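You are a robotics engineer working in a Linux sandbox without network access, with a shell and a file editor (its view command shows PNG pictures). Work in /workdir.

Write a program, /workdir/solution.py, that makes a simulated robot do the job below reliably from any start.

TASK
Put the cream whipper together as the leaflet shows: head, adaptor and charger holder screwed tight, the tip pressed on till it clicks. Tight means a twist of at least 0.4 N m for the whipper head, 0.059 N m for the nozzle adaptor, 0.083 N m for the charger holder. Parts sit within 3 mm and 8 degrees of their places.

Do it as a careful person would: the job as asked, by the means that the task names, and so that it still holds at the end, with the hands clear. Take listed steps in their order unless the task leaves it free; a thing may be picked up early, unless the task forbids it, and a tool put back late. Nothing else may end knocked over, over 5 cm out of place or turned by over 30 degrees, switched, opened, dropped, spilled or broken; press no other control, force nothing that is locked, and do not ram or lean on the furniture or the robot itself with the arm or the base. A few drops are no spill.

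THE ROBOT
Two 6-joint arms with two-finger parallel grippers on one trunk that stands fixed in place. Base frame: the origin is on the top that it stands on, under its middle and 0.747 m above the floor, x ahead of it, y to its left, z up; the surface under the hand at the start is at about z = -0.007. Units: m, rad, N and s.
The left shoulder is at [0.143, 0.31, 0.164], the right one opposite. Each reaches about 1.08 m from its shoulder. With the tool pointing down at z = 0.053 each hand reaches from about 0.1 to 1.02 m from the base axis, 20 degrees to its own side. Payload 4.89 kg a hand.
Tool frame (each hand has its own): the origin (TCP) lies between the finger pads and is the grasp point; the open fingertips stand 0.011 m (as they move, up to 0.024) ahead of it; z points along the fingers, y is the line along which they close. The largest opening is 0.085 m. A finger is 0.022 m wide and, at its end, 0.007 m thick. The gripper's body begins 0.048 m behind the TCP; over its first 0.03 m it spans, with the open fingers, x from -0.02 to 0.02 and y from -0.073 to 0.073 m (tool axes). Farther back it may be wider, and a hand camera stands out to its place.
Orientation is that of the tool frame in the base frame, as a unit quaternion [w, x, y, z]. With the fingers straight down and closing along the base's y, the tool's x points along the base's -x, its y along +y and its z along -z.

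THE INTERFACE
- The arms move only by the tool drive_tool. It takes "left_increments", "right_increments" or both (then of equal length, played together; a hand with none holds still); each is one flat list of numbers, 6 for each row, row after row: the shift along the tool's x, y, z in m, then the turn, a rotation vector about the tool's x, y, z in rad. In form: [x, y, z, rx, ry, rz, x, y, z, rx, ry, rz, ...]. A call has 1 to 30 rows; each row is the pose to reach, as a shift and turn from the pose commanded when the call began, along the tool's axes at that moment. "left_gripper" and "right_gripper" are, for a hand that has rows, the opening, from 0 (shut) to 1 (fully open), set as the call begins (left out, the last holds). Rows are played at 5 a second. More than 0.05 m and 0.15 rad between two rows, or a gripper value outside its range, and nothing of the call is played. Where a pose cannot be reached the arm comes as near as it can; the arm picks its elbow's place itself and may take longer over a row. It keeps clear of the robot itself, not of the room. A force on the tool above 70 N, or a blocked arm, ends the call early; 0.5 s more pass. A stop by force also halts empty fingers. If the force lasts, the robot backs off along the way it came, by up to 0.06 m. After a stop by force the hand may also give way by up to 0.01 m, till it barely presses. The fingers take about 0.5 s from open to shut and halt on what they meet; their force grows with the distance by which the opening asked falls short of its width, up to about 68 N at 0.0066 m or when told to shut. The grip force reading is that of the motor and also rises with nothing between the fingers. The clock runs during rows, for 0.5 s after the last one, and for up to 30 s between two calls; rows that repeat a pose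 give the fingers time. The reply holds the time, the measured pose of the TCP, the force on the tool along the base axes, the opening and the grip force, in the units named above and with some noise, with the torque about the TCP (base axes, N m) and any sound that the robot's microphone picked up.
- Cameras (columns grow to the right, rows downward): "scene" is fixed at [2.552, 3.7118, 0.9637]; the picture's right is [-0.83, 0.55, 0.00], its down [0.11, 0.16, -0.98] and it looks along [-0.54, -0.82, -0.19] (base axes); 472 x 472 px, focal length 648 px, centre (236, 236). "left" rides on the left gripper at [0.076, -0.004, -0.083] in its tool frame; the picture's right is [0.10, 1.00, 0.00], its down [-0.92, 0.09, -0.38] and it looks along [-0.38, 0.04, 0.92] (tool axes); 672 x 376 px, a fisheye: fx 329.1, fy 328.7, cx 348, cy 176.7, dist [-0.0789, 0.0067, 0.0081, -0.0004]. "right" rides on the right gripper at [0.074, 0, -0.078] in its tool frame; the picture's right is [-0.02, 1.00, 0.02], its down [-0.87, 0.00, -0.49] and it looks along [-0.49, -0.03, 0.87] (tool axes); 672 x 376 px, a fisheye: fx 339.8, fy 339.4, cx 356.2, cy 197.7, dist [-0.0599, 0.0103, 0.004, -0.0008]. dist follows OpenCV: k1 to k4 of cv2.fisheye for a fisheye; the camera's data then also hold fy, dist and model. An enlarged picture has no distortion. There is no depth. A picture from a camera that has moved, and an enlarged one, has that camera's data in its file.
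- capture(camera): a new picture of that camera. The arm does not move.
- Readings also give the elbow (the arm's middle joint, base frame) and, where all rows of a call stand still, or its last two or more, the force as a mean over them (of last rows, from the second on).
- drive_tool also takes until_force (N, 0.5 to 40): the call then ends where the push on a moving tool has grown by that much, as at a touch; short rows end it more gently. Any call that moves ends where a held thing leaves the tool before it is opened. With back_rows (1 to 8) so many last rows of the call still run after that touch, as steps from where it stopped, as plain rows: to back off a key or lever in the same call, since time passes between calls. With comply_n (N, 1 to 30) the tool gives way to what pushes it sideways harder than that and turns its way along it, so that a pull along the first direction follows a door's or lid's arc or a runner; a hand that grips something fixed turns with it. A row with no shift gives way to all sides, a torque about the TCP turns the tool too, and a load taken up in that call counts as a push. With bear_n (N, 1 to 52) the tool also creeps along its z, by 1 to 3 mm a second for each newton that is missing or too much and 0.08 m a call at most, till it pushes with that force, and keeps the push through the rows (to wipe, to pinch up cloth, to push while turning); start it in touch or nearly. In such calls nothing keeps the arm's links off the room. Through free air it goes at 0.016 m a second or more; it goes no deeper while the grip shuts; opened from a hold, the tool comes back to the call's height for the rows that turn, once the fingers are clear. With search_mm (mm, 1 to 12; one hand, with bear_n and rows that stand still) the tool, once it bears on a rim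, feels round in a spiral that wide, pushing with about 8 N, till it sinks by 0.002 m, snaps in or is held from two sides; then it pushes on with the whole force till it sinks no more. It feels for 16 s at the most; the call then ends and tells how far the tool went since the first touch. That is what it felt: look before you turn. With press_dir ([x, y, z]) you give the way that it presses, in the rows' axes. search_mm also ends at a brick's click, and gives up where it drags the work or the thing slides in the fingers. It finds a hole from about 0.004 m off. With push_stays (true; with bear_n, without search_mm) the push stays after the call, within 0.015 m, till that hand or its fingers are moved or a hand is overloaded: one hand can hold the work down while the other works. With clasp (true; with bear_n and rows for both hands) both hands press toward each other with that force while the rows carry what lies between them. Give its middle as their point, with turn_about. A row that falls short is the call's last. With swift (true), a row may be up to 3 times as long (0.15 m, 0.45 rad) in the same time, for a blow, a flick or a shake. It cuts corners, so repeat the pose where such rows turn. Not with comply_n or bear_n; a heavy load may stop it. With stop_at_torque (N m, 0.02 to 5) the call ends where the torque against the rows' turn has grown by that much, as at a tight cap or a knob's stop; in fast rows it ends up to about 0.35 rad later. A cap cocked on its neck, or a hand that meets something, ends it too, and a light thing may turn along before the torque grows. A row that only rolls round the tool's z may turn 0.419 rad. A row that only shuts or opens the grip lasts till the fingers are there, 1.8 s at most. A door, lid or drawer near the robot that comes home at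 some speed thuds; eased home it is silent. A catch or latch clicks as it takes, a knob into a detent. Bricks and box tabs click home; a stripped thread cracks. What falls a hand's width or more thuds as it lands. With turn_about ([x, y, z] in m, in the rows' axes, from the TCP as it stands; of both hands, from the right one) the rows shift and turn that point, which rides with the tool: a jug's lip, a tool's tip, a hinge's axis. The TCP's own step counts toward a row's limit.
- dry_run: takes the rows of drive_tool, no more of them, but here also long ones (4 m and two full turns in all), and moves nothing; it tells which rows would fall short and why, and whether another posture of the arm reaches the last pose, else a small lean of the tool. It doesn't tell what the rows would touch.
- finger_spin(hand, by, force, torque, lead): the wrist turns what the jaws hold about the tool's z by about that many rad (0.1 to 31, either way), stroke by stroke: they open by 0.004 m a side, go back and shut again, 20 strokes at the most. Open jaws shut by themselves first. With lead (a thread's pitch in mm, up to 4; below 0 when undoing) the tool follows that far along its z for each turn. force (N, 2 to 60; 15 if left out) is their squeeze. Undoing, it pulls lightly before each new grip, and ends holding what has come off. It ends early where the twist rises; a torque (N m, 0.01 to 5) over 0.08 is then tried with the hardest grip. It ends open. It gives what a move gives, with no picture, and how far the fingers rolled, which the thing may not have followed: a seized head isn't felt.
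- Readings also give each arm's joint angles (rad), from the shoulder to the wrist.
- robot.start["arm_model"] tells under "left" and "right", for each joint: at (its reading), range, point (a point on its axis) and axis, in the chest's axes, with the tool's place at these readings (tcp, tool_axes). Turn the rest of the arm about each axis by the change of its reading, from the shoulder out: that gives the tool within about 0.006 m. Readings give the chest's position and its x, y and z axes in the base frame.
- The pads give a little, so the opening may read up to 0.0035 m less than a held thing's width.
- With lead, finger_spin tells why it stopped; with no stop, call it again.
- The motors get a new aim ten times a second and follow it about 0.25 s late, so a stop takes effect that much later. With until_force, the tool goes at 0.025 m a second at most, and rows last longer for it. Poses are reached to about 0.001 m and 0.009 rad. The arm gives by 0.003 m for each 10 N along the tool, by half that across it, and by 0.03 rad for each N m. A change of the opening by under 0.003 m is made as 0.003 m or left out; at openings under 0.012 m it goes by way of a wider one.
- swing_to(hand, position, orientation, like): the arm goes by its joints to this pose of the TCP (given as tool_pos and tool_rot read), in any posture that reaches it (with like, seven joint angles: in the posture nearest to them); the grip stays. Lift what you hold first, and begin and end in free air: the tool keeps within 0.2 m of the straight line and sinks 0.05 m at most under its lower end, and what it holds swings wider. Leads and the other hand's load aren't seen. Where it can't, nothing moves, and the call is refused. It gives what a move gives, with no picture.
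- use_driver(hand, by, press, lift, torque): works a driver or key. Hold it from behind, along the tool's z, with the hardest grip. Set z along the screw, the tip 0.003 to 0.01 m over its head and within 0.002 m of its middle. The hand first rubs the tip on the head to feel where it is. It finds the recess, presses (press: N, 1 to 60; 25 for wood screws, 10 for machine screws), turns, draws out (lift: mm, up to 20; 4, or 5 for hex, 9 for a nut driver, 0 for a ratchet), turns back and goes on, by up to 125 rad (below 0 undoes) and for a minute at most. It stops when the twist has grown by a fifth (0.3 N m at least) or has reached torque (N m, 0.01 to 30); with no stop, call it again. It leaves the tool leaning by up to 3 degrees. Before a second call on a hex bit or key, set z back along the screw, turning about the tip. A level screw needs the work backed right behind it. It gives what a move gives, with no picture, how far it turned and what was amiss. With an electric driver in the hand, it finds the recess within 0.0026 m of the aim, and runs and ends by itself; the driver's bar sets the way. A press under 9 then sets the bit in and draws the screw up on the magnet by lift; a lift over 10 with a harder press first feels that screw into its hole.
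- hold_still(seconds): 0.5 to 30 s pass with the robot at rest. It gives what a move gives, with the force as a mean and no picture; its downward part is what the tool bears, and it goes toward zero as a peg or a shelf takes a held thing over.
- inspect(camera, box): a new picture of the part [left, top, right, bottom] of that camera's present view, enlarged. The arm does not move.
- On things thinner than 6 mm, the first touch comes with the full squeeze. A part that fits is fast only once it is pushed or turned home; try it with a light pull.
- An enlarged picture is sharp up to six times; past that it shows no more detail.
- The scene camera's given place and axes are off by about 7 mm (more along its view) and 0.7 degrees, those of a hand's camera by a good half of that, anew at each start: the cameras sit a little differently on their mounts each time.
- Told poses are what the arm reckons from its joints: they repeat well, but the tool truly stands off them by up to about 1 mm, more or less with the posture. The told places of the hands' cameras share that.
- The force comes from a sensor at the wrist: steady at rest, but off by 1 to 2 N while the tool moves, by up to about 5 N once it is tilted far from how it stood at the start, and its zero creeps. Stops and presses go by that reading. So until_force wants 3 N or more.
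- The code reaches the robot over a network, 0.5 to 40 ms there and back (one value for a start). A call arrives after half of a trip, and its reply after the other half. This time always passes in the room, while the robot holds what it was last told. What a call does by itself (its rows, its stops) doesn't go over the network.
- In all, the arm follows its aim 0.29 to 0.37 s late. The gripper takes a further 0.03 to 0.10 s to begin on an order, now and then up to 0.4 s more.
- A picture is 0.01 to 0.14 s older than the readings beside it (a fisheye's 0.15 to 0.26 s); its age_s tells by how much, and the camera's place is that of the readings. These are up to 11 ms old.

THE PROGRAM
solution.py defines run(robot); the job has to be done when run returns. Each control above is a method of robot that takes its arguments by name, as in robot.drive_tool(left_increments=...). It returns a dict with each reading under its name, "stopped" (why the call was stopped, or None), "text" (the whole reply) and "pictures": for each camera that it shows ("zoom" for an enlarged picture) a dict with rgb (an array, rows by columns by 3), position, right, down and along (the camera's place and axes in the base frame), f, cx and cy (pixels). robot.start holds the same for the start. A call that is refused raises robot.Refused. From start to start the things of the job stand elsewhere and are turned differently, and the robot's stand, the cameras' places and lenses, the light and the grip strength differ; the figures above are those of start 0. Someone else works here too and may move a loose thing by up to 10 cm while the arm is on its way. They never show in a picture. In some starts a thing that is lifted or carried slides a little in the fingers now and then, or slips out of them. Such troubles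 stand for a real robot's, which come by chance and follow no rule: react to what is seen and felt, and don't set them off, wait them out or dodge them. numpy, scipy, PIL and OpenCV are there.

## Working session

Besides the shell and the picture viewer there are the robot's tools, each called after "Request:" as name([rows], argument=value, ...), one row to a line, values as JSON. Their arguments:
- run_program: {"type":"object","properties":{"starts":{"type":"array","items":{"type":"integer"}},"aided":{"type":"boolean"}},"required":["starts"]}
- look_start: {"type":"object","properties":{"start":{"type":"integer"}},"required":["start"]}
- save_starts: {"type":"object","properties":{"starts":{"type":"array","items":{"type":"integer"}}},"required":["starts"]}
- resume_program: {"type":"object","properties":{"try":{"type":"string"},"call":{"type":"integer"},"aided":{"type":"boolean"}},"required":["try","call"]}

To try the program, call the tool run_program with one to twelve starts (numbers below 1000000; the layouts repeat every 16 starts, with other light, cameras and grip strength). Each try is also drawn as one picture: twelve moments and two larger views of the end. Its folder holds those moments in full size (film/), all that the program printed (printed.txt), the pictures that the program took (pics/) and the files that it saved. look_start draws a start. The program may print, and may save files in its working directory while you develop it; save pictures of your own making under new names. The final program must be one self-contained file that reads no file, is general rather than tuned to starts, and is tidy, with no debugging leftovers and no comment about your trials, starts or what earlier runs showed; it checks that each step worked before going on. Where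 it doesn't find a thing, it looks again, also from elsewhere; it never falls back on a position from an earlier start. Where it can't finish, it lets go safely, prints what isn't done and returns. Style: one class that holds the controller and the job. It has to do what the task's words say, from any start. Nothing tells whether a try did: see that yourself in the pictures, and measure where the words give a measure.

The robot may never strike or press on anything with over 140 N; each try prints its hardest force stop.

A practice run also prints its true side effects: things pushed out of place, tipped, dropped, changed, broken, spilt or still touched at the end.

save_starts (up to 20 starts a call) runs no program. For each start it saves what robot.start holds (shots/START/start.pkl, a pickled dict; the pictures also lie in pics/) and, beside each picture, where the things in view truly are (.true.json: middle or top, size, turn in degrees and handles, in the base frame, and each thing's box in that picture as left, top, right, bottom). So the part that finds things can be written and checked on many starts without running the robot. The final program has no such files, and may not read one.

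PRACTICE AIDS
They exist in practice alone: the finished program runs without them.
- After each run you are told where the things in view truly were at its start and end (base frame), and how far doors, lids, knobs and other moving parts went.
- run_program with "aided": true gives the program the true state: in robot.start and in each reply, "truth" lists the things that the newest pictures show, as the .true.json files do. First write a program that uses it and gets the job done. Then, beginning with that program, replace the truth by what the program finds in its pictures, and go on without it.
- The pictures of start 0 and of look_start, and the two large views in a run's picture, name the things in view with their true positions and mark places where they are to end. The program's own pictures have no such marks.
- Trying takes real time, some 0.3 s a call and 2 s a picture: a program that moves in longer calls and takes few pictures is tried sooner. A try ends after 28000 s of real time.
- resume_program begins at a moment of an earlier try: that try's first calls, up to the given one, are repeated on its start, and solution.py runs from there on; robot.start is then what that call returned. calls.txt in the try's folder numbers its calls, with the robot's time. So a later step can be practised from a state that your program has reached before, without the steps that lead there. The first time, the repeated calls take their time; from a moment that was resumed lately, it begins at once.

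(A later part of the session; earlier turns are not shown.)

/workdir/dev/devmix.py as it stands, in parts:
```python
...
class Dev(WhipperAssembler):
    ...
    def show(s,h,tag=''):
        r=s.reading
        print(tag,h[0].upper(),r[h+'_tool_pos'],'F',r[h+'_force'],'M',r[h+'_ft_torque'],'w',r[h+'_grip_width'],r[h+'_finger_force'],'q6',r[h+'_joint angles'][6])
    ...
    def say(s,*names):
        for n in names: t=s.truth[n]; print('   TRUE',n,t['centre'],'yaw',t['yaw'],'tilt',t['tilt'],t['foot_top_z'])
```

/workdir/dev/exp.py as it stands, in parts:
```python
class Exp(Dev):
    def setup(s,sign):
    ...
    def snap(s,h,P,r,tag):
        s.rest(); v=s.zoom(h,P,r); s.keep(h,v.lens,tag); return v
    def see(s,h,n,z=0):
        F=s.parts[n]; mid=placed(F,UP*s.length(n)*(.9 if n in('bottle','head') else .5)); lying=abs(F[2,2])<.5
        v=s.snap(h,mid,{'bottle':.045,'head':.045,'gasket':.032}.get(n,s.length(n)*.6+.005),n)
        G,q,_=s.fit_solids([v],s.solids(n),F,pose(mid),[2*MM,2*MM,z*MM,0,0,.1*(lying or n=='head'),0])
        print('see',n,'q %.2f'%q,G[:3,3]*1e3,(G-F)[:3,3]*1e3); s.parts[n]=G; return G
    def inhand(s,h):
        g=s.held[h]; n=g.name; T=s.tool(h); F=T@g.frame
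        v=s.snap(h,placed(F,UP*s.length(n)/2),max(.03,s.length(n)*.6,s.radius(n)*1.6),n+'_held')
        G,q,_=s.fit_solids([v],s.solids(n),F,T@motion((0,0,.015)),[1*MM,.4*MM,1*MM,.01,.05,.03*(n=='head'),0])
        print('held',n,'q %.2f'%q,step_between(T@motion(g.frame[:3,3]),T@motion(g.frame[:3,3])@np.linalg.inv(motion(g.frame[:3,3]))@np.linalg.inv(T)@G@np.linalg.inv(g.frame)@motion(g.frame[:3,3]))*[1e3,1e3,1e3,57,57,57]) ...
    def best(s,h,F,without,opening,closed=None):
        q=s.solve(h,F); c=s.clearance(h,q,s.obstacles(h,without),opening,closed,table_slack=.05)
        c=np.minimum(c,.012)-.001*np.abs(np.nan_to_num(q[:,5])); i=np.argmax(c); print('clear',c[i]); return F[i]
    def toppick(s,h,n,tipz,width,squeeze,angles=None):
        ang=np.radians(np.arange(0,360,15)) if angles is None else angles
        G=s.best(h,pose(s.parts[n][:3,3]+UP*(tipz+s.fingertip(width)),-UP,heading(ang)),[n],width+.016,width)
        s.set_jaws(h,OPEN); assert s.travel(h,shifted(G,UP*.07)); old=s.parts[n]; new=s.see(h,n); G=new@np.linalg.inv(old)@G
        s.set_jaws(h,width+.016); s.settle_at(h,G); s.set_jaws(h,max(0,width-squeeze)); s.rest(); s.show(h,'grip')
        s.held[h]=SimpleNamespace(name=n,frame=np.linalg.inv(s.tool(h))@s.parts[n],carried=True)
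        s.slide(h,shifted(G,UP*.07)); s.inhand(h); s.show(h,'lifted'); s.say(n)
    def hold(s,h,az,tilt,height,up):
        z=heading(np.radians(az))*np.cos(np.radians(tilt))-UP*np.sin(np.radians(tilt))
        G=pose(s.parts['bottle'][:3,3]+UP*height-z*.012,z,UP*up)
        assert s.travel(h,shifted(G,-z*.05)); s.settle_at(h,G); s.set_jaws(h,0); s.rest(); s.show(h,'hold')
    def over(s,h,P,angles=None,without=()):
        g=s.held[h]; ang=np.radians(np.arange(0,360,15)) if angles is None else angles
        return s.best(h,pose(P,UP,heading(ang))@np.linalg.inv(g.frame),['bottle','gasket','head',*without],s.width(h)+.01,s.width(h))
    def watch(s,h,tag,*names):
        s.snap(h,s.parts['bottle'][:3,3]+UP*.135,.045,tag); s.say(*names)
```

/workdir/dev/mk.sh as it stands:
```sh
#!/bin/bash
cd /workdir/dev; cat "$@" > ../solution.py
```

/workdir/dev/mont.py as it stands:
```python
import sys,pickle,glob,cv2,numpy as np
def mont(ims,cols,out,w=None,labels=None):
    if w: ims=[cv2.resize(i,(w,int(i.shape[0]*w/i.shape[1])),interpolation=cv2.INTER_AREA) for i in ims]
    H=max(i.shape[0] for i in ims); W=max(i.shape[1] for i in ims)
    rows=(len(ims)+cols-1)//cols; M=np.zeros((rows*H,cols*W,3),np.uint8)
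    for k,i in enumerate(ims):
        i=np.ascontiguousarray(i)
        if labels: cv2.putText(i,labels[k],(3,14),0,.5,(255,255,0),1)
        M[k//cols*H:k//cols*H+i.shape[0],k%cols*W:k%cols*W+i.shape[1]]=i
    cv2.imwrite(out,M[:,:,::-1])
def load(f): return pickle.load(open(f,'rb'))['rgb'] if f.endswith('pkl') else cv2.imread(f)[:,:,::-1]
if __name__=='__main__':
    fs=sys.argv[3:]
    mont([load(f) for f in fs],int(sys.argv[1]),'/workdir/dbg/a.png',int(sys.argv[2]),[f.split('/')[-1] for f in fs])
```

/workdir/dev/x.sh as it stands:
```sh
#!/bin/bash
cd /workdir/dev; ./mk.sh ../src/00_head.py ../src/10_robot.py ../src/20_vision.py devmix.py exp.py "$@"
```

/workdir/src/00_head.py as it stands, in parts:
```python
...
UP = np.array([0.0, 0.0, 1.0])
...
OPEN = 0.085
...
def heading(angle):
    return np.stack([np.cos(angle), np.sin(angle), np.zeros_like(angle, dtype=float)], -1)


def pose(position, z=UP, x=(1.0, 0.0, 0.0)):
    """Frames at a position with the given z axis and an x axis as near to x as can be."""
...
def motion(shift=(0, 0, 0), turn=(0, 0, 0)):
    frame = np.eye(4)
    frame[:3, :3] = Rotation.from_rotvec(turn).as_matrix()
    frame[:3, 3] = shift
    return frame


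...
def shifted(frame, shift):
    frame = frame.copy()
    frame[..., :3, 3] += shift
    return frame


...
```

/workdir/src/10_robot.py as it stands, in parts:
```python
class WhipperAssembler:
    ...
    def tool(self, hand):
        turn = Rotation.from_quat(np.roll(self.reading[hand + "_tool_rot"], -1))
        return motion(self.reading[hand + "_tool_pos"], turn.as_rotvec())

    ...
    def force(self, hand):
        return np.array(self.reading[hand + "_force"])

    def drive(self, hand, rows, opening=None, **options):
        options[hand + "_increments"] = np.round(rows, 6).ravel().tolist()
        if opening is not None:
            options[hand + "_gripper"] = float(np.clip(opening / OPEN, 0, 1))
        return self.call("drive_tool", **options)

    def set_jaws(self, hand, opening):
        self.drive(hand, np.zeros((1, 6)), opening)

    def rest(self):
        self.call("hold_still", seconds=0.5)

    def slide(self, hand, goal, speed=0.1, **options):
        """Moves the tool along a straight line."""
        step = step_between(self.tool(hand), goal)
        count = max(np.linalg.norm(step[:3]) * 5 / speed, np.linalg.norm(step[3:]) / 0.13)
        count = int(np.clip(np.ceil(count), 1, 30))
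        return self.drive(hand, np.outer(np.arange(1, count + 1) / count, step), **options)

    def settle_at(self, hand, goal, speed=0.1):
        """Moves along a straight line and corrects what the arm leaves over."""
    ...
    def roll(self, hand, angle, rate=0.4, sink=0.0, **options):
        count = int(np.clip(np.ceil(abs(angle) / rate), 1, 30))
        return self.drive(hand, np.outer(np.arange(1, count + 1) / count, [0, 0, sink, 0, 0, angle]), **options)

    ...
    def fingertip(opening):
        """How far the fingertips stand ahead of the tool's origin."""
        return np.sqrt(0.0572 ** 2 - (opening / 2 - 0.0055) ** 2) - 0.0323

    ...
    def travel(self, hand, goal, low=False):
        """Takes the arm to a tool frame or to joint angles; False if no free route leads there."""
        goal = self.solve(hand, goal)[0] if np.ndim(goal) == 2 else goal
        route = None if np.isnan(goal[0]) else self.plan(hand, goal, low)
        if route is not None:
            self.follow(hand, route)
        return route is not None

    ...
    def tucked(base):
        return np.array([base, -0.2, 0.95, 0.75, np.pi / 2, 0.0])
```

View /workdir/dbg/a.png

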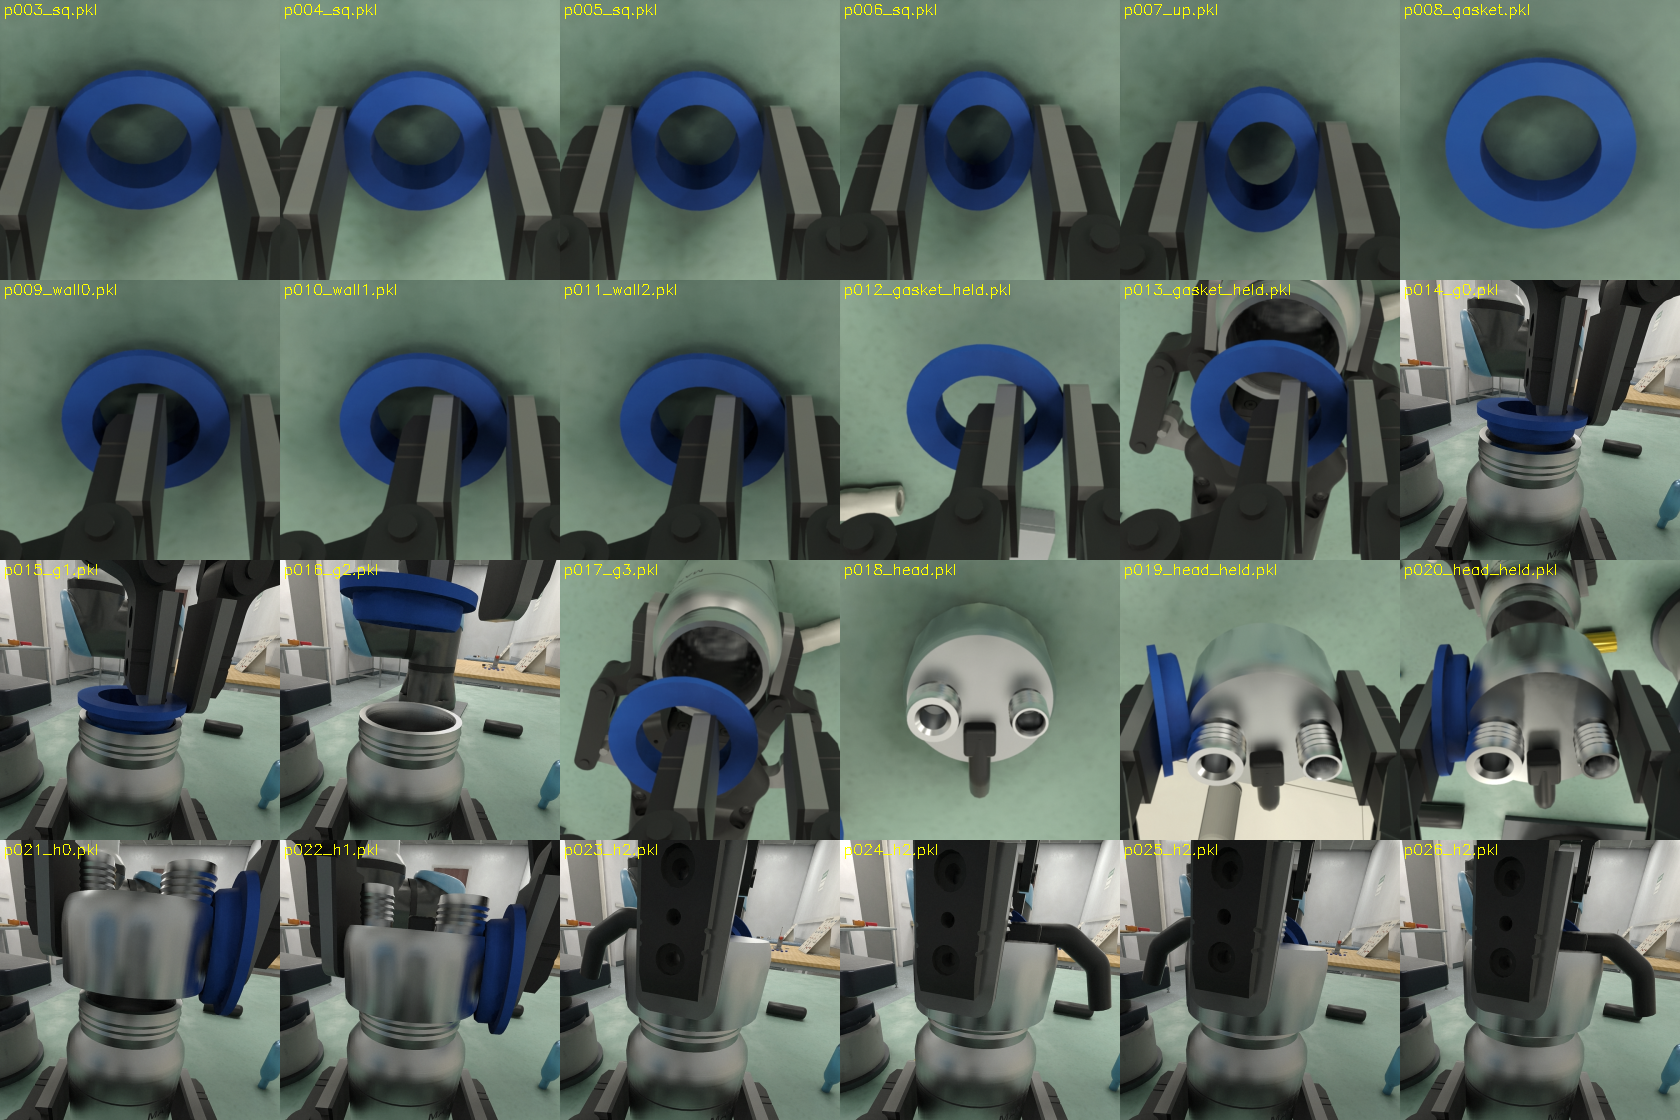

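```bash
cd /workdir/dev
cat > e7.py <<'E'
def run(robot):
    d=Exp(robot); d.setup({'holder':1,'adaptor':-1,'tip':-1}); W,H='left','right'
    print(d.travel(H,d.tucked(.3)))
    B=d.parts['bottle'][:3,3]
    V=d.best(W,pose(B+UP*.19,-UP,heading(np.radians(np.arange(0,360,15)))),[],OPEN); assert d.travel(W,V); d.see(W,'bottle')
    d.hold(H,110,0,.072,1); d.see(W,'bottle'); d.say('bottle')
    d.toppick(W,'gasket',.004,.044,.008)
    B=d.parts['bottle'][:3,3]
    G=d.over(W,B+UP*(.122-.0065)); assert d.travel(W,shifted(G,UP*.03)); d.inhand(W); d.verbose=True
    G=d.over(W,B+UP*(.122-.0065))
    for z in (.02,.014,.010,.008,.006,.004,.003):
        d.slide(W,shifted(G,UP*z)); print('err',(d.tool(W)-shifted(G,UP*z))[:3,3]*1e3)
        if z<.009: d.watch(H,'g0','gasket')
    d.set_jaws(W,.052); d.slide(W,shifted(G,UP*.03)); d.watch(H,'g2','gasket'); d.watch(W,'g3','gasket','bottle')
    d.set_jaws(W,.03); d.slide(W,shifted(G,UP*.016)); d.drive(W,np.zeros((8,6)),bear_n=20); d.watch(H,'g4','gasket')
    d.slide(W,shifted(G,UP*.04)); d.watch(H,'g5','gasket'); d.watch(W,'g6','gasket','bottle')
    d.parts['gasket']=pose(B+UP*.1155); d.verbose=False
    a=np.arctan2(*d.parts['head'][1::-1,0])
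    d.toppick(W,'head',.006,.0542,.06,np.array([a+np.pi/2,a-np.pi/2]))
    G=d.over(W,B+UP*.125)@motion(turn=(0,0,-2.8)); assert d.travel(W,shifted(G,UP*.03)); d.inhand(W); d.verbose=True
    G=pose(B+UP*.125,UP,(G@d.held[W].frame)[:3,0])@np.linalg.inv(d.held[W].frame)
    d.settle_at(W,shifted(G,UP*.003)); d.watch(H,'h0','head')
    d.slide(W,shifted(G,-UP*.025),.01,until_force=5); d.rest(); d.show(W); d.watch(H,'h1','head','gasket')
    for k in range(8):
        stop=False
        for j in range(3 if k==0 else 2):
            stop=d.roll(W,np.pi/2,.3 if k<4 else .06,sink=.0006,stop_at_torque=.55)['stopped']
            if stop: break
        d.watch(H,'h2','head','bottle'); d.show(W)
        if stop: break
        d.verbose=False
        T=d.tool(W); d.set_jaws(W,.068); d.slide(W,shifted(T,UP*.034)); d.roll(W,-np.pi); d.settle_at(W,pose(np.r_[B[:2],T[2,3]],-UP,-T[:3,0])); d.set_jaws(W,0)
        d.verbose=True
    d.set_jaws(W,.068)
    d.slide(W,shifted(d.tool(W),UP*.06)); d.watch(W,'h3','head','gasket')
    d.dump()
E
cat >> exp.py <<'E'
    KEYS=('parts','scale','table','leaflet','clutter','mount','table_tone','held','truth')
    def dump(s): pickle.dump({k:getattr(s,k) for k in s.KEYS},open('state.pkl','wb')); print('calls',s.calls)
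    def restore(s):
        import base64
        s.__dict__.update(pickle.loads(base64.b64decode(STATE)))
E
./x.sh e7.py; cat > pr.sh <<'E'
#!/bin/bash
cat /workdir/runs/$1/printed.txt | sed 's/; the commanded pose[^]]*//; s/drive_tool //; s/stopped in row/STOP/; s/_gripper/_g/; s/\([0-9]\.[0-9]\{4\}\)[0-9]*/\1/g; s/the force on the tool changed by as much as was asked/force/; s/the torque grew by the amount asked/torque/; s/ (left hand)//; s/ (right hand)//; s/{} \[\] //; s/, /,/g' | cut -c1-${2:-260}
E
chmod +x pr.sh
```

```text
(no output)
```

Request:
run_program(starts=[2], aided=true)

```text
start 2: the program ran to its end; ended at 234 s after 197 calls; force stops 0; side effects: whipper bottle is still touched; picture: runs/010_start2/film.png
truly, at the start (base frame, m): whipper bottle middle [0.174, -0.05, 0.055], turned 169.0 degrees; head gasket middle [0.218, 0.086, -0.001], turned 171.0 degrees; valve piston middle [0.472, 0.073, 0.005], turned -18.0 degrees; gas charger middle [0.291, 0.095, 0.024], turned -32.0 degrees; whipper head middle [0.392, 0.113, 0.014], turned -67.0 degrees; nozzle adaptor middle [0.106, 0.025, 0.003], turned -166.0 degrees; charger holder middle [0.251, 0.317, 0.006], turned 2.0 degrees; piping tip middle [0.243, -0.054, 0.002], turned 50.0 degrees; leaflet middle [0.616, 0.045, 0.135], turned -85.0 degrees; grey drying board middle [0.341, -0.067, 0.001], turned -56.0 degrees
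truly, at the end (base frame, m): 
 3.8, 6.8] M [0.49, -0.16, -0.06] w 0.0544 55.1 q6 1.227
  #163 drive_tool {'stop_at_torque': 0.55} [] L [0.1736, -0.0506, 0.1347] F [0.6, 1.8, 1.1] M [-0.25, 0.08, 0.03] w 0.0544 53.9 q6 -0.342
  #164 drive_tool {'stop_at_torque': 0.55} [] L [0.1736, -0.0506, 0.1335] F [-3.0, 6.6, 9.0] M [0.13, -0.21, -0.04] w 0.0544 54.6 q6 -1.92
   TRUE head [0.392, 0.113, 0.014] yaw -67.0 tilt 0 [-0.006, 0.033]
   TRUE bottle [0.173, -0.05, 0.055] yaw 169.0 tilt 0 [-0.006, 0.116]
 L [0.1736, -0.0507, 0.1339] F [2.1, -1.9, -1.1] M [-0.67, 0.17, 0.04] w 0.0544 55.1 q6 -1.92
  #167 drive_tool {'left_gripper': 0.8} [] L [0.1736, -0.0507, 0.1336] F [0.1, 0.2, 0.5] M [-0.02, 0.02, -0.03] w 0.0677 0.1 q6 -1.918
  #176 drive_tool {'left_gripper': 0.0} [] L [0.1733, -0.0499, 0.1344] F [-2.6, 5.8, 10.8] M [0.12, -0.18, -0.08] w 0.0544 54.8 q6 1.22
  #177 drive_tool {'stop_at_torque': 0.55} [] L [0.174, -0.0501, 0.1334] F [2.3, -3.7, -0.3] M [-0.09, 0.76, -0.02] w 0.0544 54.6 q6 -0.351
  #178 drive_tool {'stop_at_torque': 0.55} [] L [0.1737, -0.0496, 0.1326] F [4.3, -9.4, -3.9] M [-0.04, 0.35, 0.17] w 0.0544 54.5 q6 -1.916
   TRUE head [0.392, 0.113, 0.014] yaw -67.0 tilt 0 [-0.006, 0.033]
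   TRUE bottle [0.173, -0.05, 0.055] yaw 169.0 tilt 0 [-0.006, 0.116]
 L [0.1739, -0.0499, 0.1325] F [2.4, -5.7, 0.1] M [0.29, 0.17, 0.0] w 0.0544 55.0 q6 -1.922
  #181 drive_tool {'left_gripper': 0.8} [] L [0.1737, -0.0498, 0.1323] F [0.4, 0.4, 0.1] M [-0.06, 0.05, -0.03] w 0.0677 0.0 q6 -1.916
  #190 drive_tool {'left_gripper': 0.0} [] L [0.1738, -0.0501, 0.133] F [2.6, -5.1, -0.3] M [0.12, 0.21, 0.02] w 0.0544 55.0 q6 1.225
  #191 drive_tool {'stop_at_torque': 0.55} ['stopped in row 9 (left hand): the torque grew by the amount asked; the commanded pose is now the measured one'] L [0.1739, -0.0504, 0.1324] F [-1.3, 2.1, 3.4] M [0.05, -0.26, 0.04] w 0.0544 54.2 q6 0.883
   TRUE head [0.392, 0.113, 0.014] yaw -67.0 tilt 0 [-0.006, 0.033]
   TRUE bottle [0.173, -0.05, 0.055] yaw 169.0 tilt 0 [-0.006, 0.116]
 L [0.1737, -0.0505, 0.1325] F [0.7, -3.1, -0.5] M [-0.38, 0.25, -0.1] w 0.0544 54.4 q6 0.887
  #194 drive_tool {'left_gripper': 0.8} [] L [0.1737, -0.0506, 0.1325] F [-0.2, 0.6, 0.1] M [-0.08, -0.02, -0.04] w 0.0688 0.0 q6 0.881
  #195 drive_tool {} [] L [0.1736, -0.0505, 0.1923] F [0.3, 0.3, -0.2] M [-0.04, 0.05, -0.04] w 0.0688 0.2 q6 0.881
   TRUE head [0.392, 0.113, 0.014] yaw -67.0 tilt 0 [-0.006, 0.033]
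   TRUE gasket [0.247, 0.128, -0.001] yaw 117.0 tilt 180 [-0.006, 0.003]
calls 197
```

```bash
cd /workdir/dev && ./pr.sh 010_start2 150 | sed -n 14,72p; python3 mont.py 6 280 ../runs/010_start2/p0{0[3-9],1*,2*}*.pkl
```

```text
see gasket q 0.79 [218.6544  85.6893  -6.    ] [ 0.6544 -0.3107  0.    ]
  #33 {'left_g': 0.7058} [] L [0.2182,0.0856,0.0903] F [0.0,0.3,0.2] M [-0.04,-0.01,-0.01] w 0.0603 0.1 q6 -0.026
  #40 {'left_g': 0.4235} [] L [0.2182,0.0857,0.0206] F [-0.1,0.0,-0.2] M [0.01,-0.02,-0.02] w 0.0363 0.1 q6 -0.03
grip L [0.2181,0.0857,0.0205] F [-0.1,-0.1,-0.1] M [0.02,-0.01,-0.01] w 0.0363 0.4 q6 -0.03
held gasket q 0.01 [ 0.2946  0.285   0.0875  0.0356 -0.24   -0.    ]
lifted L [0.2188,0.086,0.0902] F [-0.3,0.2,-0.4] M [-0.02,-0.04,-0.03] w 0.0363 0.0 q6 -0.03
   TRUE gasket [0.247,0.128,-0.001] yaw 117.0 tilt 180 [-0.006,0.003]
clear 0.0119
held gasket q 0.03 [ 0.7181  0.2482  0.1842 -0.0421  0.0876  0.    ]
clear 0.0119
  #48 L [0.1733,-0.0511,0.1566] F [0.4,0.1,-0.2] M [0.01,0.05,-0.02] w 0.0363 0.1 q6 0.005
err [0.2982 0.1796 0.3217]
  #49 L [0.1732,-0.0512,0.1502] F [-0.2,0.3,0.2] M [-0.04,-0.04,-0.01] w 0.0363 0.1 q6 0.0
err [ 0.1982  0.0796 -0.0783]
  #50 L [0.1725,-0.0516,0.1461] F [0.5,0.0,0.6] M [0.0,0.05,-0.02] w 0.0363 0.1 q6 0.009
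err [-0.5018 -0.3204 -0.1783]
  #51 L [0.1734,-0.0513,0.1442] F [0.4,0.3,0.0] M [-0.04,0.05,-0.02] w 0.0363 0.0 q6 0.009
err [ 0.3982 -0.0204 -0.0783]
   TRUE gasket [0.247,0.128,-0.001] yaw 117.0 tilt 180 [-0.006,0.003]
  #54 L [0.1733,-0.0512,0.143] F [0.1,0.4,0.3] M [-0.06,0.01,-0.02] w 0.0363 0.1 q6 0.009
err [0.2982 0.0796 0.7217]
   TRUE gasket [0.247,0.128,-0.001] yaw 117.0 tilt 180 [-0.006,0.003]
  #57 L [0.1723,-0.052,0.1399] F [0.0,0.2,0.1] M [-0.02,0.01,-0.01] w 0.0363 0.0 q6 0.002
err [-0.7018 -0.7204 -0.3783]
   TRUE gasket [0.247,0.128,-0.001] yaw 117.0 tilt 180 [-0.006,0.003]
  #60 L [0.1727,-0.0504,0.1398] F [0.1,0.1,0.1] M [-0.02,0.0,-0.01] w 0.0363 0.1 q6 0.009
err [-0.3018  0.8796  0.5217]
   TRUE gasket [0.247,0.128,-0.001] yaw 117.0 tilt 180 [-0.006,0.003]
  #63 {'left_g': 0.6117} [] L [0.1728,-0.0504,0.1399] F [0.0,0.2,0.2] M [-0.02,-0.02,0.0] w 0.0525 0.1 q6 0.009
  #64 L [0.1734,-0.0512,0.1657] F [0.1,0.2,-0.3] M [-0.04,0.0,-0.03] w 0.0525 0.1 q6 0.003
   TRUE gasket [0.247,0.128,-0.001] yaw 117.0 tilt 180 [-0.006,0.003]
   TRUE gasket [0.247,0.128,-0.001] yaw 117.0 tilt 180 [-0.006,0.003]
   TRUE bottle [0.173,-0.05,0.055] yaw 169.0 tilt 0 [-0.006,0.116]
  #69 {'left_g': 0.3529} [] L [0.1734,-0.0514,0.1661] F [-0.1,0.3,-0.5] M [-0.04,-0.04,-0.04] w 0.0303 0.1 q6 0.003
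  #70 L [0.1733,-0.0512,0.1518] F [0.1,0.1,-0.2] M [-0.02,0.01,-0.01] w 0.0303 0.0 q6 0.009
  #71 {'bear_n': 20} [] L [0.1734,-0.0515,0.1395] F [-2.8,5.6,21.1] M [0.25,-0.01,0.07] w 0.0307 2.5 q6 0.01
   TRUE gasket [0.247,0.128,-0.001] yaw 117.0 tilt 180 [-0.006,0.003]
  #74 L [0.1724,-0.0508,0.1681] F [0.2,0.2,-0.6] M [-0.03,0.01,-0.02] w 0.0303 0.0 q6 0.003
   TRUE gasket [0.247,0.128,-0.001] yaw 117.0 tilt 180 [-0.006,0.003]
   TRUE gasket [0.247,0.128,-0.001] yaw 117.0 tilt 180 [-0.006,0.003]
   TRUE bottle [0.173,-0.05,0.055] yaw 169.0 tilt 0 [-0.006,0.116]
clear 0.0111
  #79 {'left_g': 1.0} [] L [0.1725,-0.0509,0.1683] F [0.2,0.5,-0.4] M [-0.07,0.01,-0.02] w 0.0847 0.1 q6 0.003
see head q 0.46 [381.5811 108.4328  -6.    ] [ 0.1669 -0.0738 -0.    ]
  #83 {'left_g': 0.8258} [] L [0.3809,0.1084,0.0902] F [-0.1,-0.1,0.3] M [0.02,-0.02,-0.01] w 0.0707 0.1 q6 0.866
  #90 {'left_g': 0.0} [] L [0.3807,0.1086,0.021] F [0.0,-0.5,-0.2] M [0.04,-0.01,-0.03] w 0.0544 54.3 q6 0.874
grip L [0.3807,0.1086,0.021] F [0.4,0.4,0.4] M [-0.01,0.07,-0.04] w 0.0544 54.0 q6 0.874
held head q 0.47 [-0.9141  0.2519  0.7477 -0.0364 -0.5743  0.1819]
lifted L [0.3823,0.1078,0.0901] F [-0.3,-0.2,-1.2] M [0.03,-0.04,-0.02] w 0.0544 53.9 q6 0.864
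   TRUE head [0.392,0.113,0.014] yaw -67.0 tilt 0 [-0.006,0.033]
clear 0.0119
held head q 0.51 [-0.0154  0.2538  0.2421 -0.016   0.0655 -0.1414]
  #98 L [0.1743,-0.0518,0.1501] F [-0.1,0.1,-0.9] M [-0.01,-0.01,0.0] w 0.0544 54.2 q6 2.815
  #100 L [0.1734,-0.0516,0.1496] F [0.1,0.5,-0.9] M [-0.07,0.01,0.0] w 0.0544 54.3 q6 2.808
  #102 L [0.1734,-0.0516,0.1504] F [-0.1,0.3,-0.8] M [-0.04,0.0,-0.02] w 0.0544 53.5 q6 2.817
   TRUE head [0.392,0.113,0.014] yaw -67.0 tilt 0 [-0.006,0.033]
  #106 {'until_force': 5} ["STOP 8: force] L [0.174,-0.0511,0.1409] F [0.1,0.4,-1.0] M [0.11,0.21,-0.03] w 0.0544 54.0 q6 2.815
 L [0.1738,-0.0512,0.1407] F [0.2,0.4,0.5] M [0.06,0.18,-0.05] w 0.0544 53.8 q6 2.815
   TRUE head [0.392,0.113,0.014] yaw -67.0 tilt 0 [-0.006,0.033]
```

View /workdir/dbg/a.png

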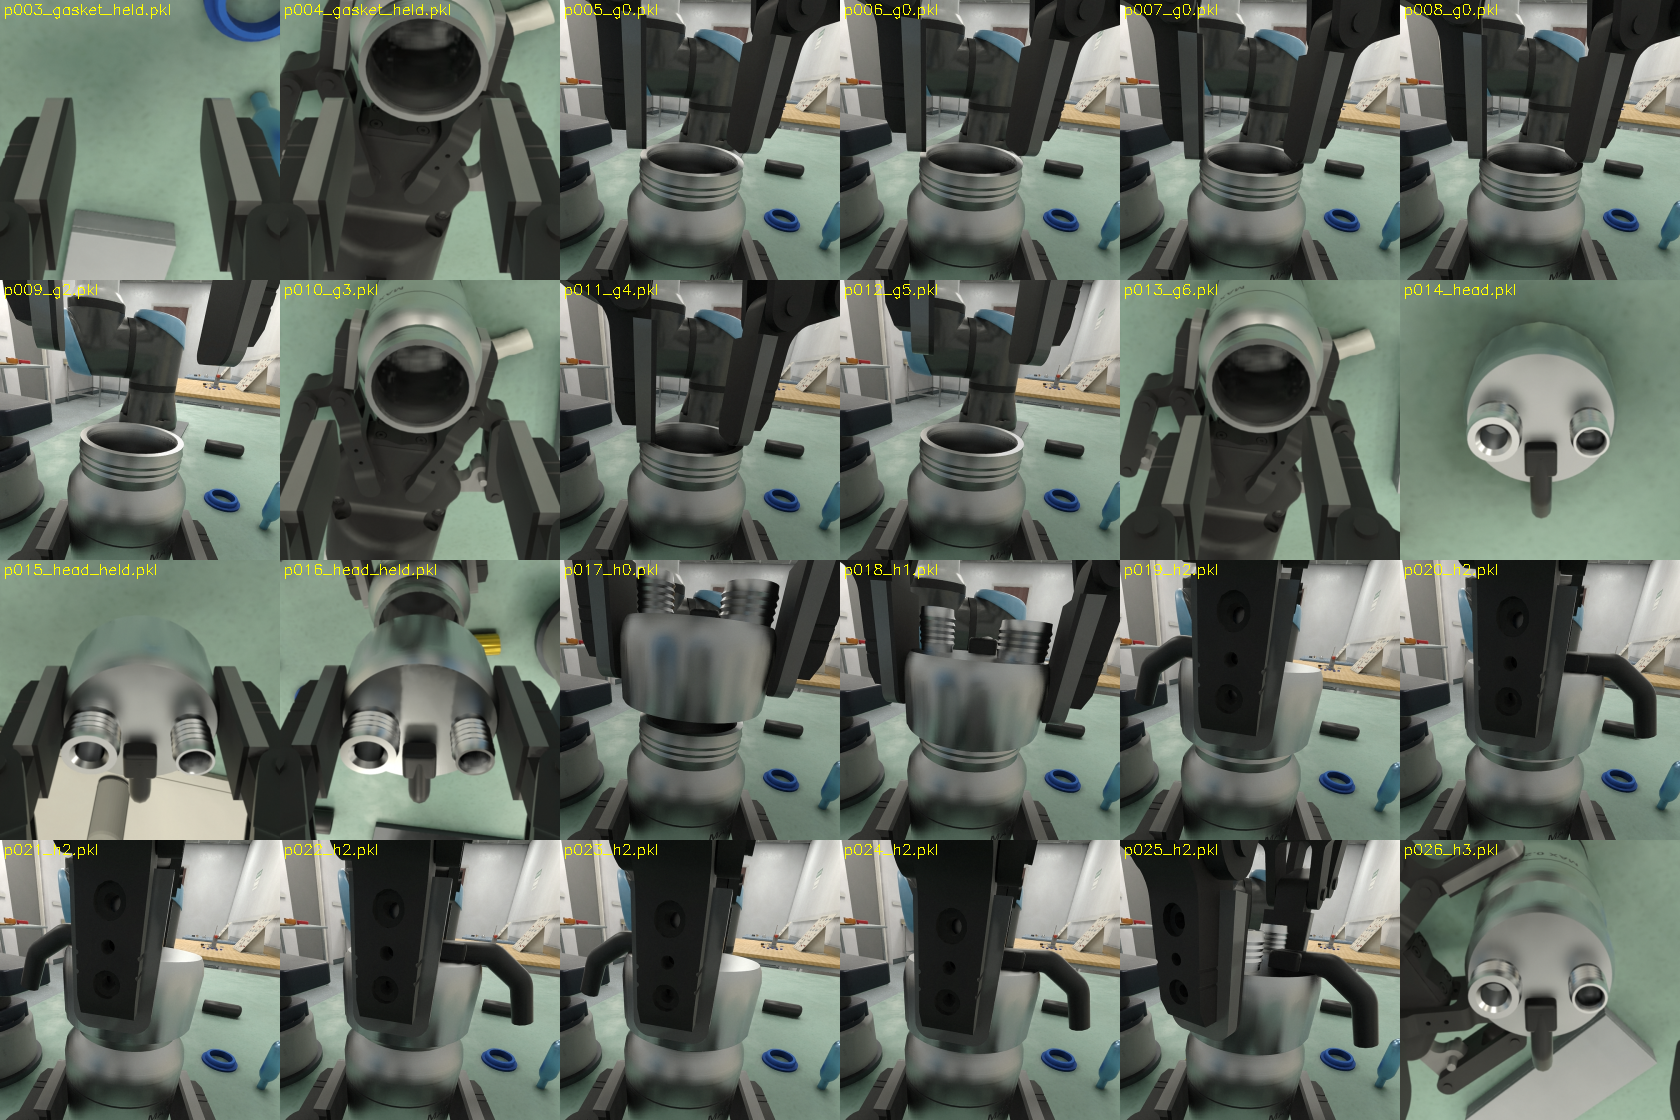

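```bash
cd /workdir/dev && cat > e8.py <<'E'
def run(robot):
    d=Exp(robot); d.setup({'holder':1,'adaptor':-1,'tip':-1}); W,H='left','right'
    print(d.travel(H,d.tucked(.3)))
    B=d.parts['bottle'][:3,3]
    V=d.best(W,pose(B+UP*.19,-UP,heading(np.radians(np.arange(0,360,15)))),[],OPEN); assert d.travel(W,V); d.see(W,'bottle')
    d.hold(H,110,0,.072,1); d.see(W,'bottle'); d.say('bottle')
    n='gasket'
    G=d.best(W,pose(d.parts[n][:3,3]+UP*(.003+d.fingertip(.044)),-UP,heading(np.radians(np.arange(0,360,15)))),[n],.06,.04)
    assert d.travel(W,shifted(G,UP*.07)); P=d.see(W,n)[:3,3]
    G=pose(P+G[:3,1]*.0153+UP*(.004+d.fingertip(.0133)),-UP,G[:3,0])
    d.set_jaws(W,.0195); d.slide(W,shifted(G,UP*.012)); d.slide(W,G,.03)
    d.set_jaws(W,0); d.snap(W,P,.035,'wall2'); d.show(W)
    d.held[W]=SimpleNamespace(name=n,frame=np.linalg.inv(d.tool(W))@d.parts[n],carried=True)
    d.slide(W,shifted(G,UP*.07)); d.inhand(W); d.show(W,'lifted'); d.say(n)
    B=d.parts['bottle'][:3,3]
    G=d.over(W,B+UP*(.122-.0065)); assert d.travel(W,shifted(G,UP*.03)); d.inhand(W); d.verbose=True
    G=d.over(W,B+UP*(.122-.0065)); print(G[:3,3])
    d.slide(W,shifted(G,UP*.015)); d.slide(W,shifted(G,UP*.008)); d.watch(H,'g0','gasket')
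    for k in range(9):
        d.drive(W,[[0,0,.001,0,0,0]]*3)
        if k%2==0: d.watch(H,'g1','gasket')
        if d.force(W)[2]>25: break
    d.set_jaws(W,.0195); d.watch(W,'g2','gasket'); d.slide(W,shifted(G,UP*.03)); d.watch(H,'g2','gasket'); d.watch(W,'g3','gasket','bottle')
    G=pose(B+UP*(.125+d.fingertip(.03)),-UP,G[:3,0])
    d.set_jaws(W,.03); d.slide(W,shifted(G,UP*.010)); d.drive(W,np.zeros((8,6)),bear_n=20); d.watch(H,'g4','gasket')
    d.slide(W,shifted(G,UP*.04)); d.watch(H,'g5','gasket'); d.watch(W,'g6','gasket','bottle')
    d.parts['gasket']=pose(B+UP*.1155); d.verbose=False
    d.dump()
E
./x.sh e8.py
```

```text
(no output)
```

Request:
run_program(starts=[2], aided=true)

```text
start 2: the program ran to its end; ended at 80 s after 84 calls; force stops 0; side effects: whipper bottle is still touched; whipper gasket is still touched; picture: runs/011_start2/film.png
truly, at the start (base frame, m): whipper bottle middle [0.174, -0.05, 0.055], turned 169.0 degrees; head gasket middle [0.218, 0.086, -0.001], turned 171.0 degrees; valve piston middle [0.472, 0.073, 0.005], turned -18.0 degrees; gas charger middle [0.291, 0.095, 0.024], turned -32.0 degrees; whipper head middle [0.392, 0.113, 0.014], turned -67.0 degrees; nozzle adaptor middle [0.106, 0.025, 0.003], turned -166.0 degrees; charger holder middle [0.251, 0.317, 0.006], turned 2.0 degrees; piping tip middle [0.243, -0.054, 0.002], turned 50.0 degrees; leaflet middle [0.616, 0.045, 0.135], turned -85.0 degrees; grey drying board middle [0.341, -0.067, 0.001], turned -56.0 degrees
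truly, at the end (base frame, m): whipper bottle middle [0.174, -0.05, 0.055], turned 169.0 degrees; head gasket middle [0.153, -0.061, 0.157], turned 160.0 degrees; valve piston middle [0.472, 0.073, 0.005], turned -18.0 degrees; gas charger middle [0.291, 0.095, 0.024], turned -32.0 degrees; whipper head middle [0.392, 0.113, 0.014], turned -67.0 degrees; nozzle adaptor middle [0.106, 0.025, 0.003], turned -166.0 degrees; charger holder middle [0.251, 0.317, 0.006], turned 2.0 degrees; piping tip middle [0.243, -0.054, 0.002], turned 50.0 degrees; grey drying board middle [0.341, -0.067, 0.001], turned -56.0 degrees; leaflet middle [0.616, 0.045, 0.135], turned -85.0 degrees
0.1873, -0.0432, 0.1444] F [0.0, 0.2, 0.0] M [-0.03, 0.0, -0.01] w 0.0126 54.9 q6 -0.035
  #52 drive_tool {} [] L [0.1873, -0.0431, 0.144] F [-0.6, 0.7, 3.3] M [0.09, 0.0, -0.01] w 0.0126 54.4 q6 -0.033
   TRUE gasket [0.173, -0.051, 0.12] yaw 156.0 tilt 1 [0.115, 0.125]
  #55 drive_tool {} [] L [0.1875, -0.0431, 0.1436] F [-0.2, 2.6, 5.1] M [0.02, 0.0, 0.0] w 0.0126 54.5 q6 -0.035
  #56 drive_tool {} [] L [0.1875, -0.0431, 0.1435] F [-0.5, 1.6, 6.0] M [-0.07, -0.02, 0.0] w 0.0126 54.6 q6 -0.037
   TRUE gasket [0.173, -0.051, 0.119] yaw 156.0 tilt 1 [0.114, 0.124]
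  #59 drive_tool {} [] L [0.1876, -0.0431, 0.1434] F [0.4, 2.3, 7.7] M [-0.19, 0.13, -0.07] w 0.0126 54.3 q6 -0.037
  #60 drive_tool {} [] L [0.1877, -0.0432, 0.1433] F [-1.8, 2.3, 11.1] M [0.06, 0.11, 0.0] w 0.0126 54.5 q6 -0.04
   TRUE gasket [0.173, -0.051, 0.119] yaw 156.0 tilt 1 [0.114, 0.124]
  #63 drive_tool {} [] L [0.1878, -0.0433, 0.1431] F [-0.8, 3.2, 13.3] M [-0.06, 0.24, -0.09] w 0.0126 54.9 q6 -0.04
  #64 drive_tool {} [] L [0.1877, -0.0433, 0.143] F [-0.6, 4.7, 15.3] M [-0.32, 0.27, -0.07] w 0.0126 54.8 q6 -0.042
   TRUE gasket [0.174, -0.051, 0.119] yaw 156.0 tilt 1 [0.114, 0.124]
  #67 drive_tool {'left_gripper': 0.22941176470588234} [] L [0.1881, -0.0421, 0.1432] F [1.4, 2.3, 1.4] M [-0.01, 0.02, -0.04] w 0.0189 0.0 q6 -0.044
   TRUE gasket [0.172, -0.051, 0.12] yaw 156.0 tilt 1 [0.114, 0.125]
  #70 drive_tool {} [] L [0.1871, -0.0429, 0.1621] F [0.1, 0.1, -0.1] M [0.0, 0.0, -0.02] w 0.0192 0.1 q6 -0.031
   TRUE gasket [0.17, -0.052, 0.139] yaw 157.0 tilt 2 [0.133, 0.144]
   TRUE gasket [0.17, -0.052, 0.139] yaw 157.0 tilt 2 [0.133, 0.144]
   TRUE bottle [0.174, -0.05, 0.055] yaw 169.0 tilt 0 [-0.006, 0.116]
  #75 drive_tool {'left_gripper': 0.3529411764705882} [] L [0.1871, -0.0429, 0.1621] F [0.1, 0.4, -0.2] M [-0.03, 0.01, -0.02] w 0.03 0.0 q6 -0.028
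  #76 drive_tool {} [] L [0.1737, -0.0501, 0.1534] F [0.1, 0.3, 0.1] M [-0.05, 0.03, 0.0] w 0.03 0.0 q6 0.005
  #77 drive_tool {'bear_n': 20} [] L [0.1737, -0.0512, 0.139] F [-2.6, 0.9, 12.8] M [-0.08, 0.06, -0.02] w 0.0311 0.8 q6 0.0
   TRUE gasket [0.159, -0.059, 0.124] yaw 155.0 tilt 28 [0.106, 0.143]
  #80 drive_tool {} [] L [0.1733, -0.0496, 0.1784] F [0.1, 0.0, -0.1] M [0.01, 0.02, -0.02] w 0.03 0.1 q6 0.003
   TRUE gasket [0.153, -0.061, 0.157] yaw 160.0 tilt 8 [0.148, 0.166]
   TRUE gasket [0.153, -0.061, 0.157] yaw 160.0 tilt 8 [0.148, 0.166]
   TRUE bottle [0.174, -0.05, 0.055] yaw 169.0 tilt 0 [-0.006, 0.116]
calls 84
```

```bash
cd /workdir/dev && python3 mont.py 6 280 ../runs/011_start2/p0{0[6-9],1*}*.pkl
```

```text
(no output)
```

View /workdir/dbg/a.png

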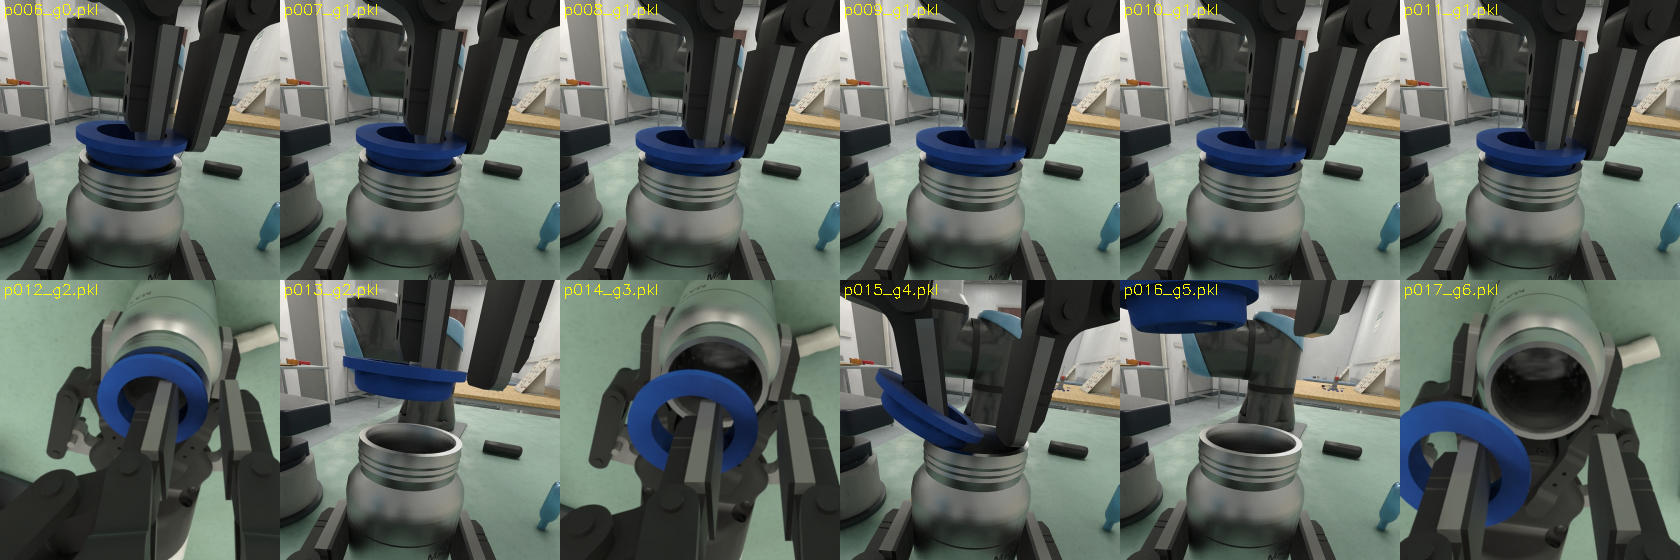

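```bash
cd /workdir/dev && ./pr.sh 011_start2 150 | sed -n 6,30p; sed -n 44,52p ../runs/011_start2/calls.txt | cut -c1-150; cat > xr.sh <<'E'
#!/bin/bash
# xr.sh run files : build with the state of that run
cd /workdir/dev; r=$1; shift; echo "STATE='$(base64 -w0 ../runs/$r/state.pkl)'" > /tmp/state.py; ./x.sh /tmp/state.py "$@"
E
chmod +x xr.sh; cat > e9.py <<'E'
def run(robot):
    d=Exp(robot); d.restore(); W,H='left','right'; d.verbose=True
    B=d.parts['bottle'][:3,3]; G=shifted(d.tool(W),-UP*.008)
    d.drive(W,np.zeros((5,6)),bear_n=10,search_mm=3); print(d.reading['time_s']); d.watch(H,'g1','gasket')
    d.set_jaws(W,.0195); d.watch(W,'g2','gasket'); d.slide(W,shifted(d.tool(W),UP*.03)); d.watch(H,'g2','gasket'); d.watch(W,'g3','gasket','bottle')
    G=pose(B+UP*(.125+d.fingertip(.03)),-UP,G[:3,0])
    d.set_jaws(W,.03); d.slide(W,shifted(G,UP*.010)); d.drive(W,np.zeros((8,6)),bear_n=20); d.watch(H,'g4','gasket')
    d.slide(W,shifted(G,UP*.04)); d.watch(H,'g5','gasket'); d.watch(W,'g6','gasket','bottle')
    d.dump()
E
./xr.sh 011_start2 e9.py
```

```text
clear 0.0119
see bottle q 0.45 [174.1571 -50.8482  -6.    ] [ 0.1571 -0.8482  0.    ]
  #25 {'right_g': 0.0} [] R [0.1784,-0.0619,0.0663] F [-0.3,-0.3,-2.9] M [0.44,0.26,-0.06] w 0.0562 54.8 q6 -0.002
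hold R [0.1784,-0.0619,0.0663] F [-0.4,0.1,-3.5] M [0.44,0.26,-0.08] w 0.0562 54.8 q6 -0.003
see bottle q 0.49 [174.0357 -50.1155  -6.    ] [-0.1213  0.7327  0.    ]
   TRUE bottle [0.174,-0.049,0.055] yaw 169.0 tilt 0 [-0.006,0.116]
clear 0.0119
see gasket q 0.78 [218.3311  85.5983  -6.    ] [ 0.3311 -0.4017  0.    ]
  #32 {'left_g': 0.2294} [] L [0.2179,0.0856,0.0897] F [-0.1,0.2,0.4] M [-0.03,-0.01,-0.02] w 0.0192 0.0 q6 -0.03
  #35 {'left_g': 0.0} [] L [0.2284,0.0963,0.0229] F [0.1,0.0,0.3] M [-0.02,-0.02,0.01] w 0.0126 54.4 q6 -0.073
 L [0.2284,0.0963,0.0229] F [-0.1,0.1,0.4] M [-0.01,-0.03,0.0] w 0.0126 54.9 q6 -0.073
held gasket q 0.70 [ 0.2312 -0.7755  0.4378 -0.0103 -0.177  -0.    ]
lifted L [0.2294,0.0962,0.093] F [0.0,-0.2,-0.6] M [0.02,0.0,-0.01] w 0.0126 55.0 q6 -0.07
   TRUE gasket [0.218,0.085,0.069] yaw 172.0 tilt 0 [0.064,0.074]
clear 0.0119
held gasket q 0.68 [-0.0623  0.0309 -0.7027 -0.2723 -0.3025 -0.    ]
clear 0.0119
[ 0.1875 -0.0423  0.1381]
  #44 L [0.1877,-0.0416,0.1535] F [-0.1,0.0,0.3] M [-0.01,-0.02,0.0] w 0.0126 55.1 q6 -0.037
  #45 L [0.1873,-0.0432,0.1463] F [0.1,0.3,-0.1] M [-0.05,0.02,-0.02] w 0.0126 54.7 q6 -0.035
   TRUE gasket [0.173,-0.051,0.122] yaw 156.0 tilt 1 [0.117,0.127]
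  #48 L [0.1874,-0.0434,0.1451] F [-0.1,0.0,0.0] M [0.01,-0.01,-0.01] w 0.0126 55.1 q6 -0.035
   TRUE gasket [0.173,-0.051,0.121] yaw 156.0 tilt 1 [0.116,0.126]
  #51 L [0.1873,-0.0432,0.1444] F [0.0,0.2,0.0] M [-0.03,0.0,-0.01] w 0.0126 54.9 q6 -0.035
  #52 L [0.1873,-0.0431,0.144] F [-0.6,0.7,3.3] M [0.09,0.0,-0.01] w 0.0126 54.4 q6 -0.033
44 46.4 s drive_tool
45 47.3 s drive_tool
46 48.3 s hold_still
47 48.3 s inspect
48 49.6 s drive_tool
49 50.6 s hold_still
50 50.6 s inspect
51 52.0 s drive_tool
52 53.2 s drive_tool
```

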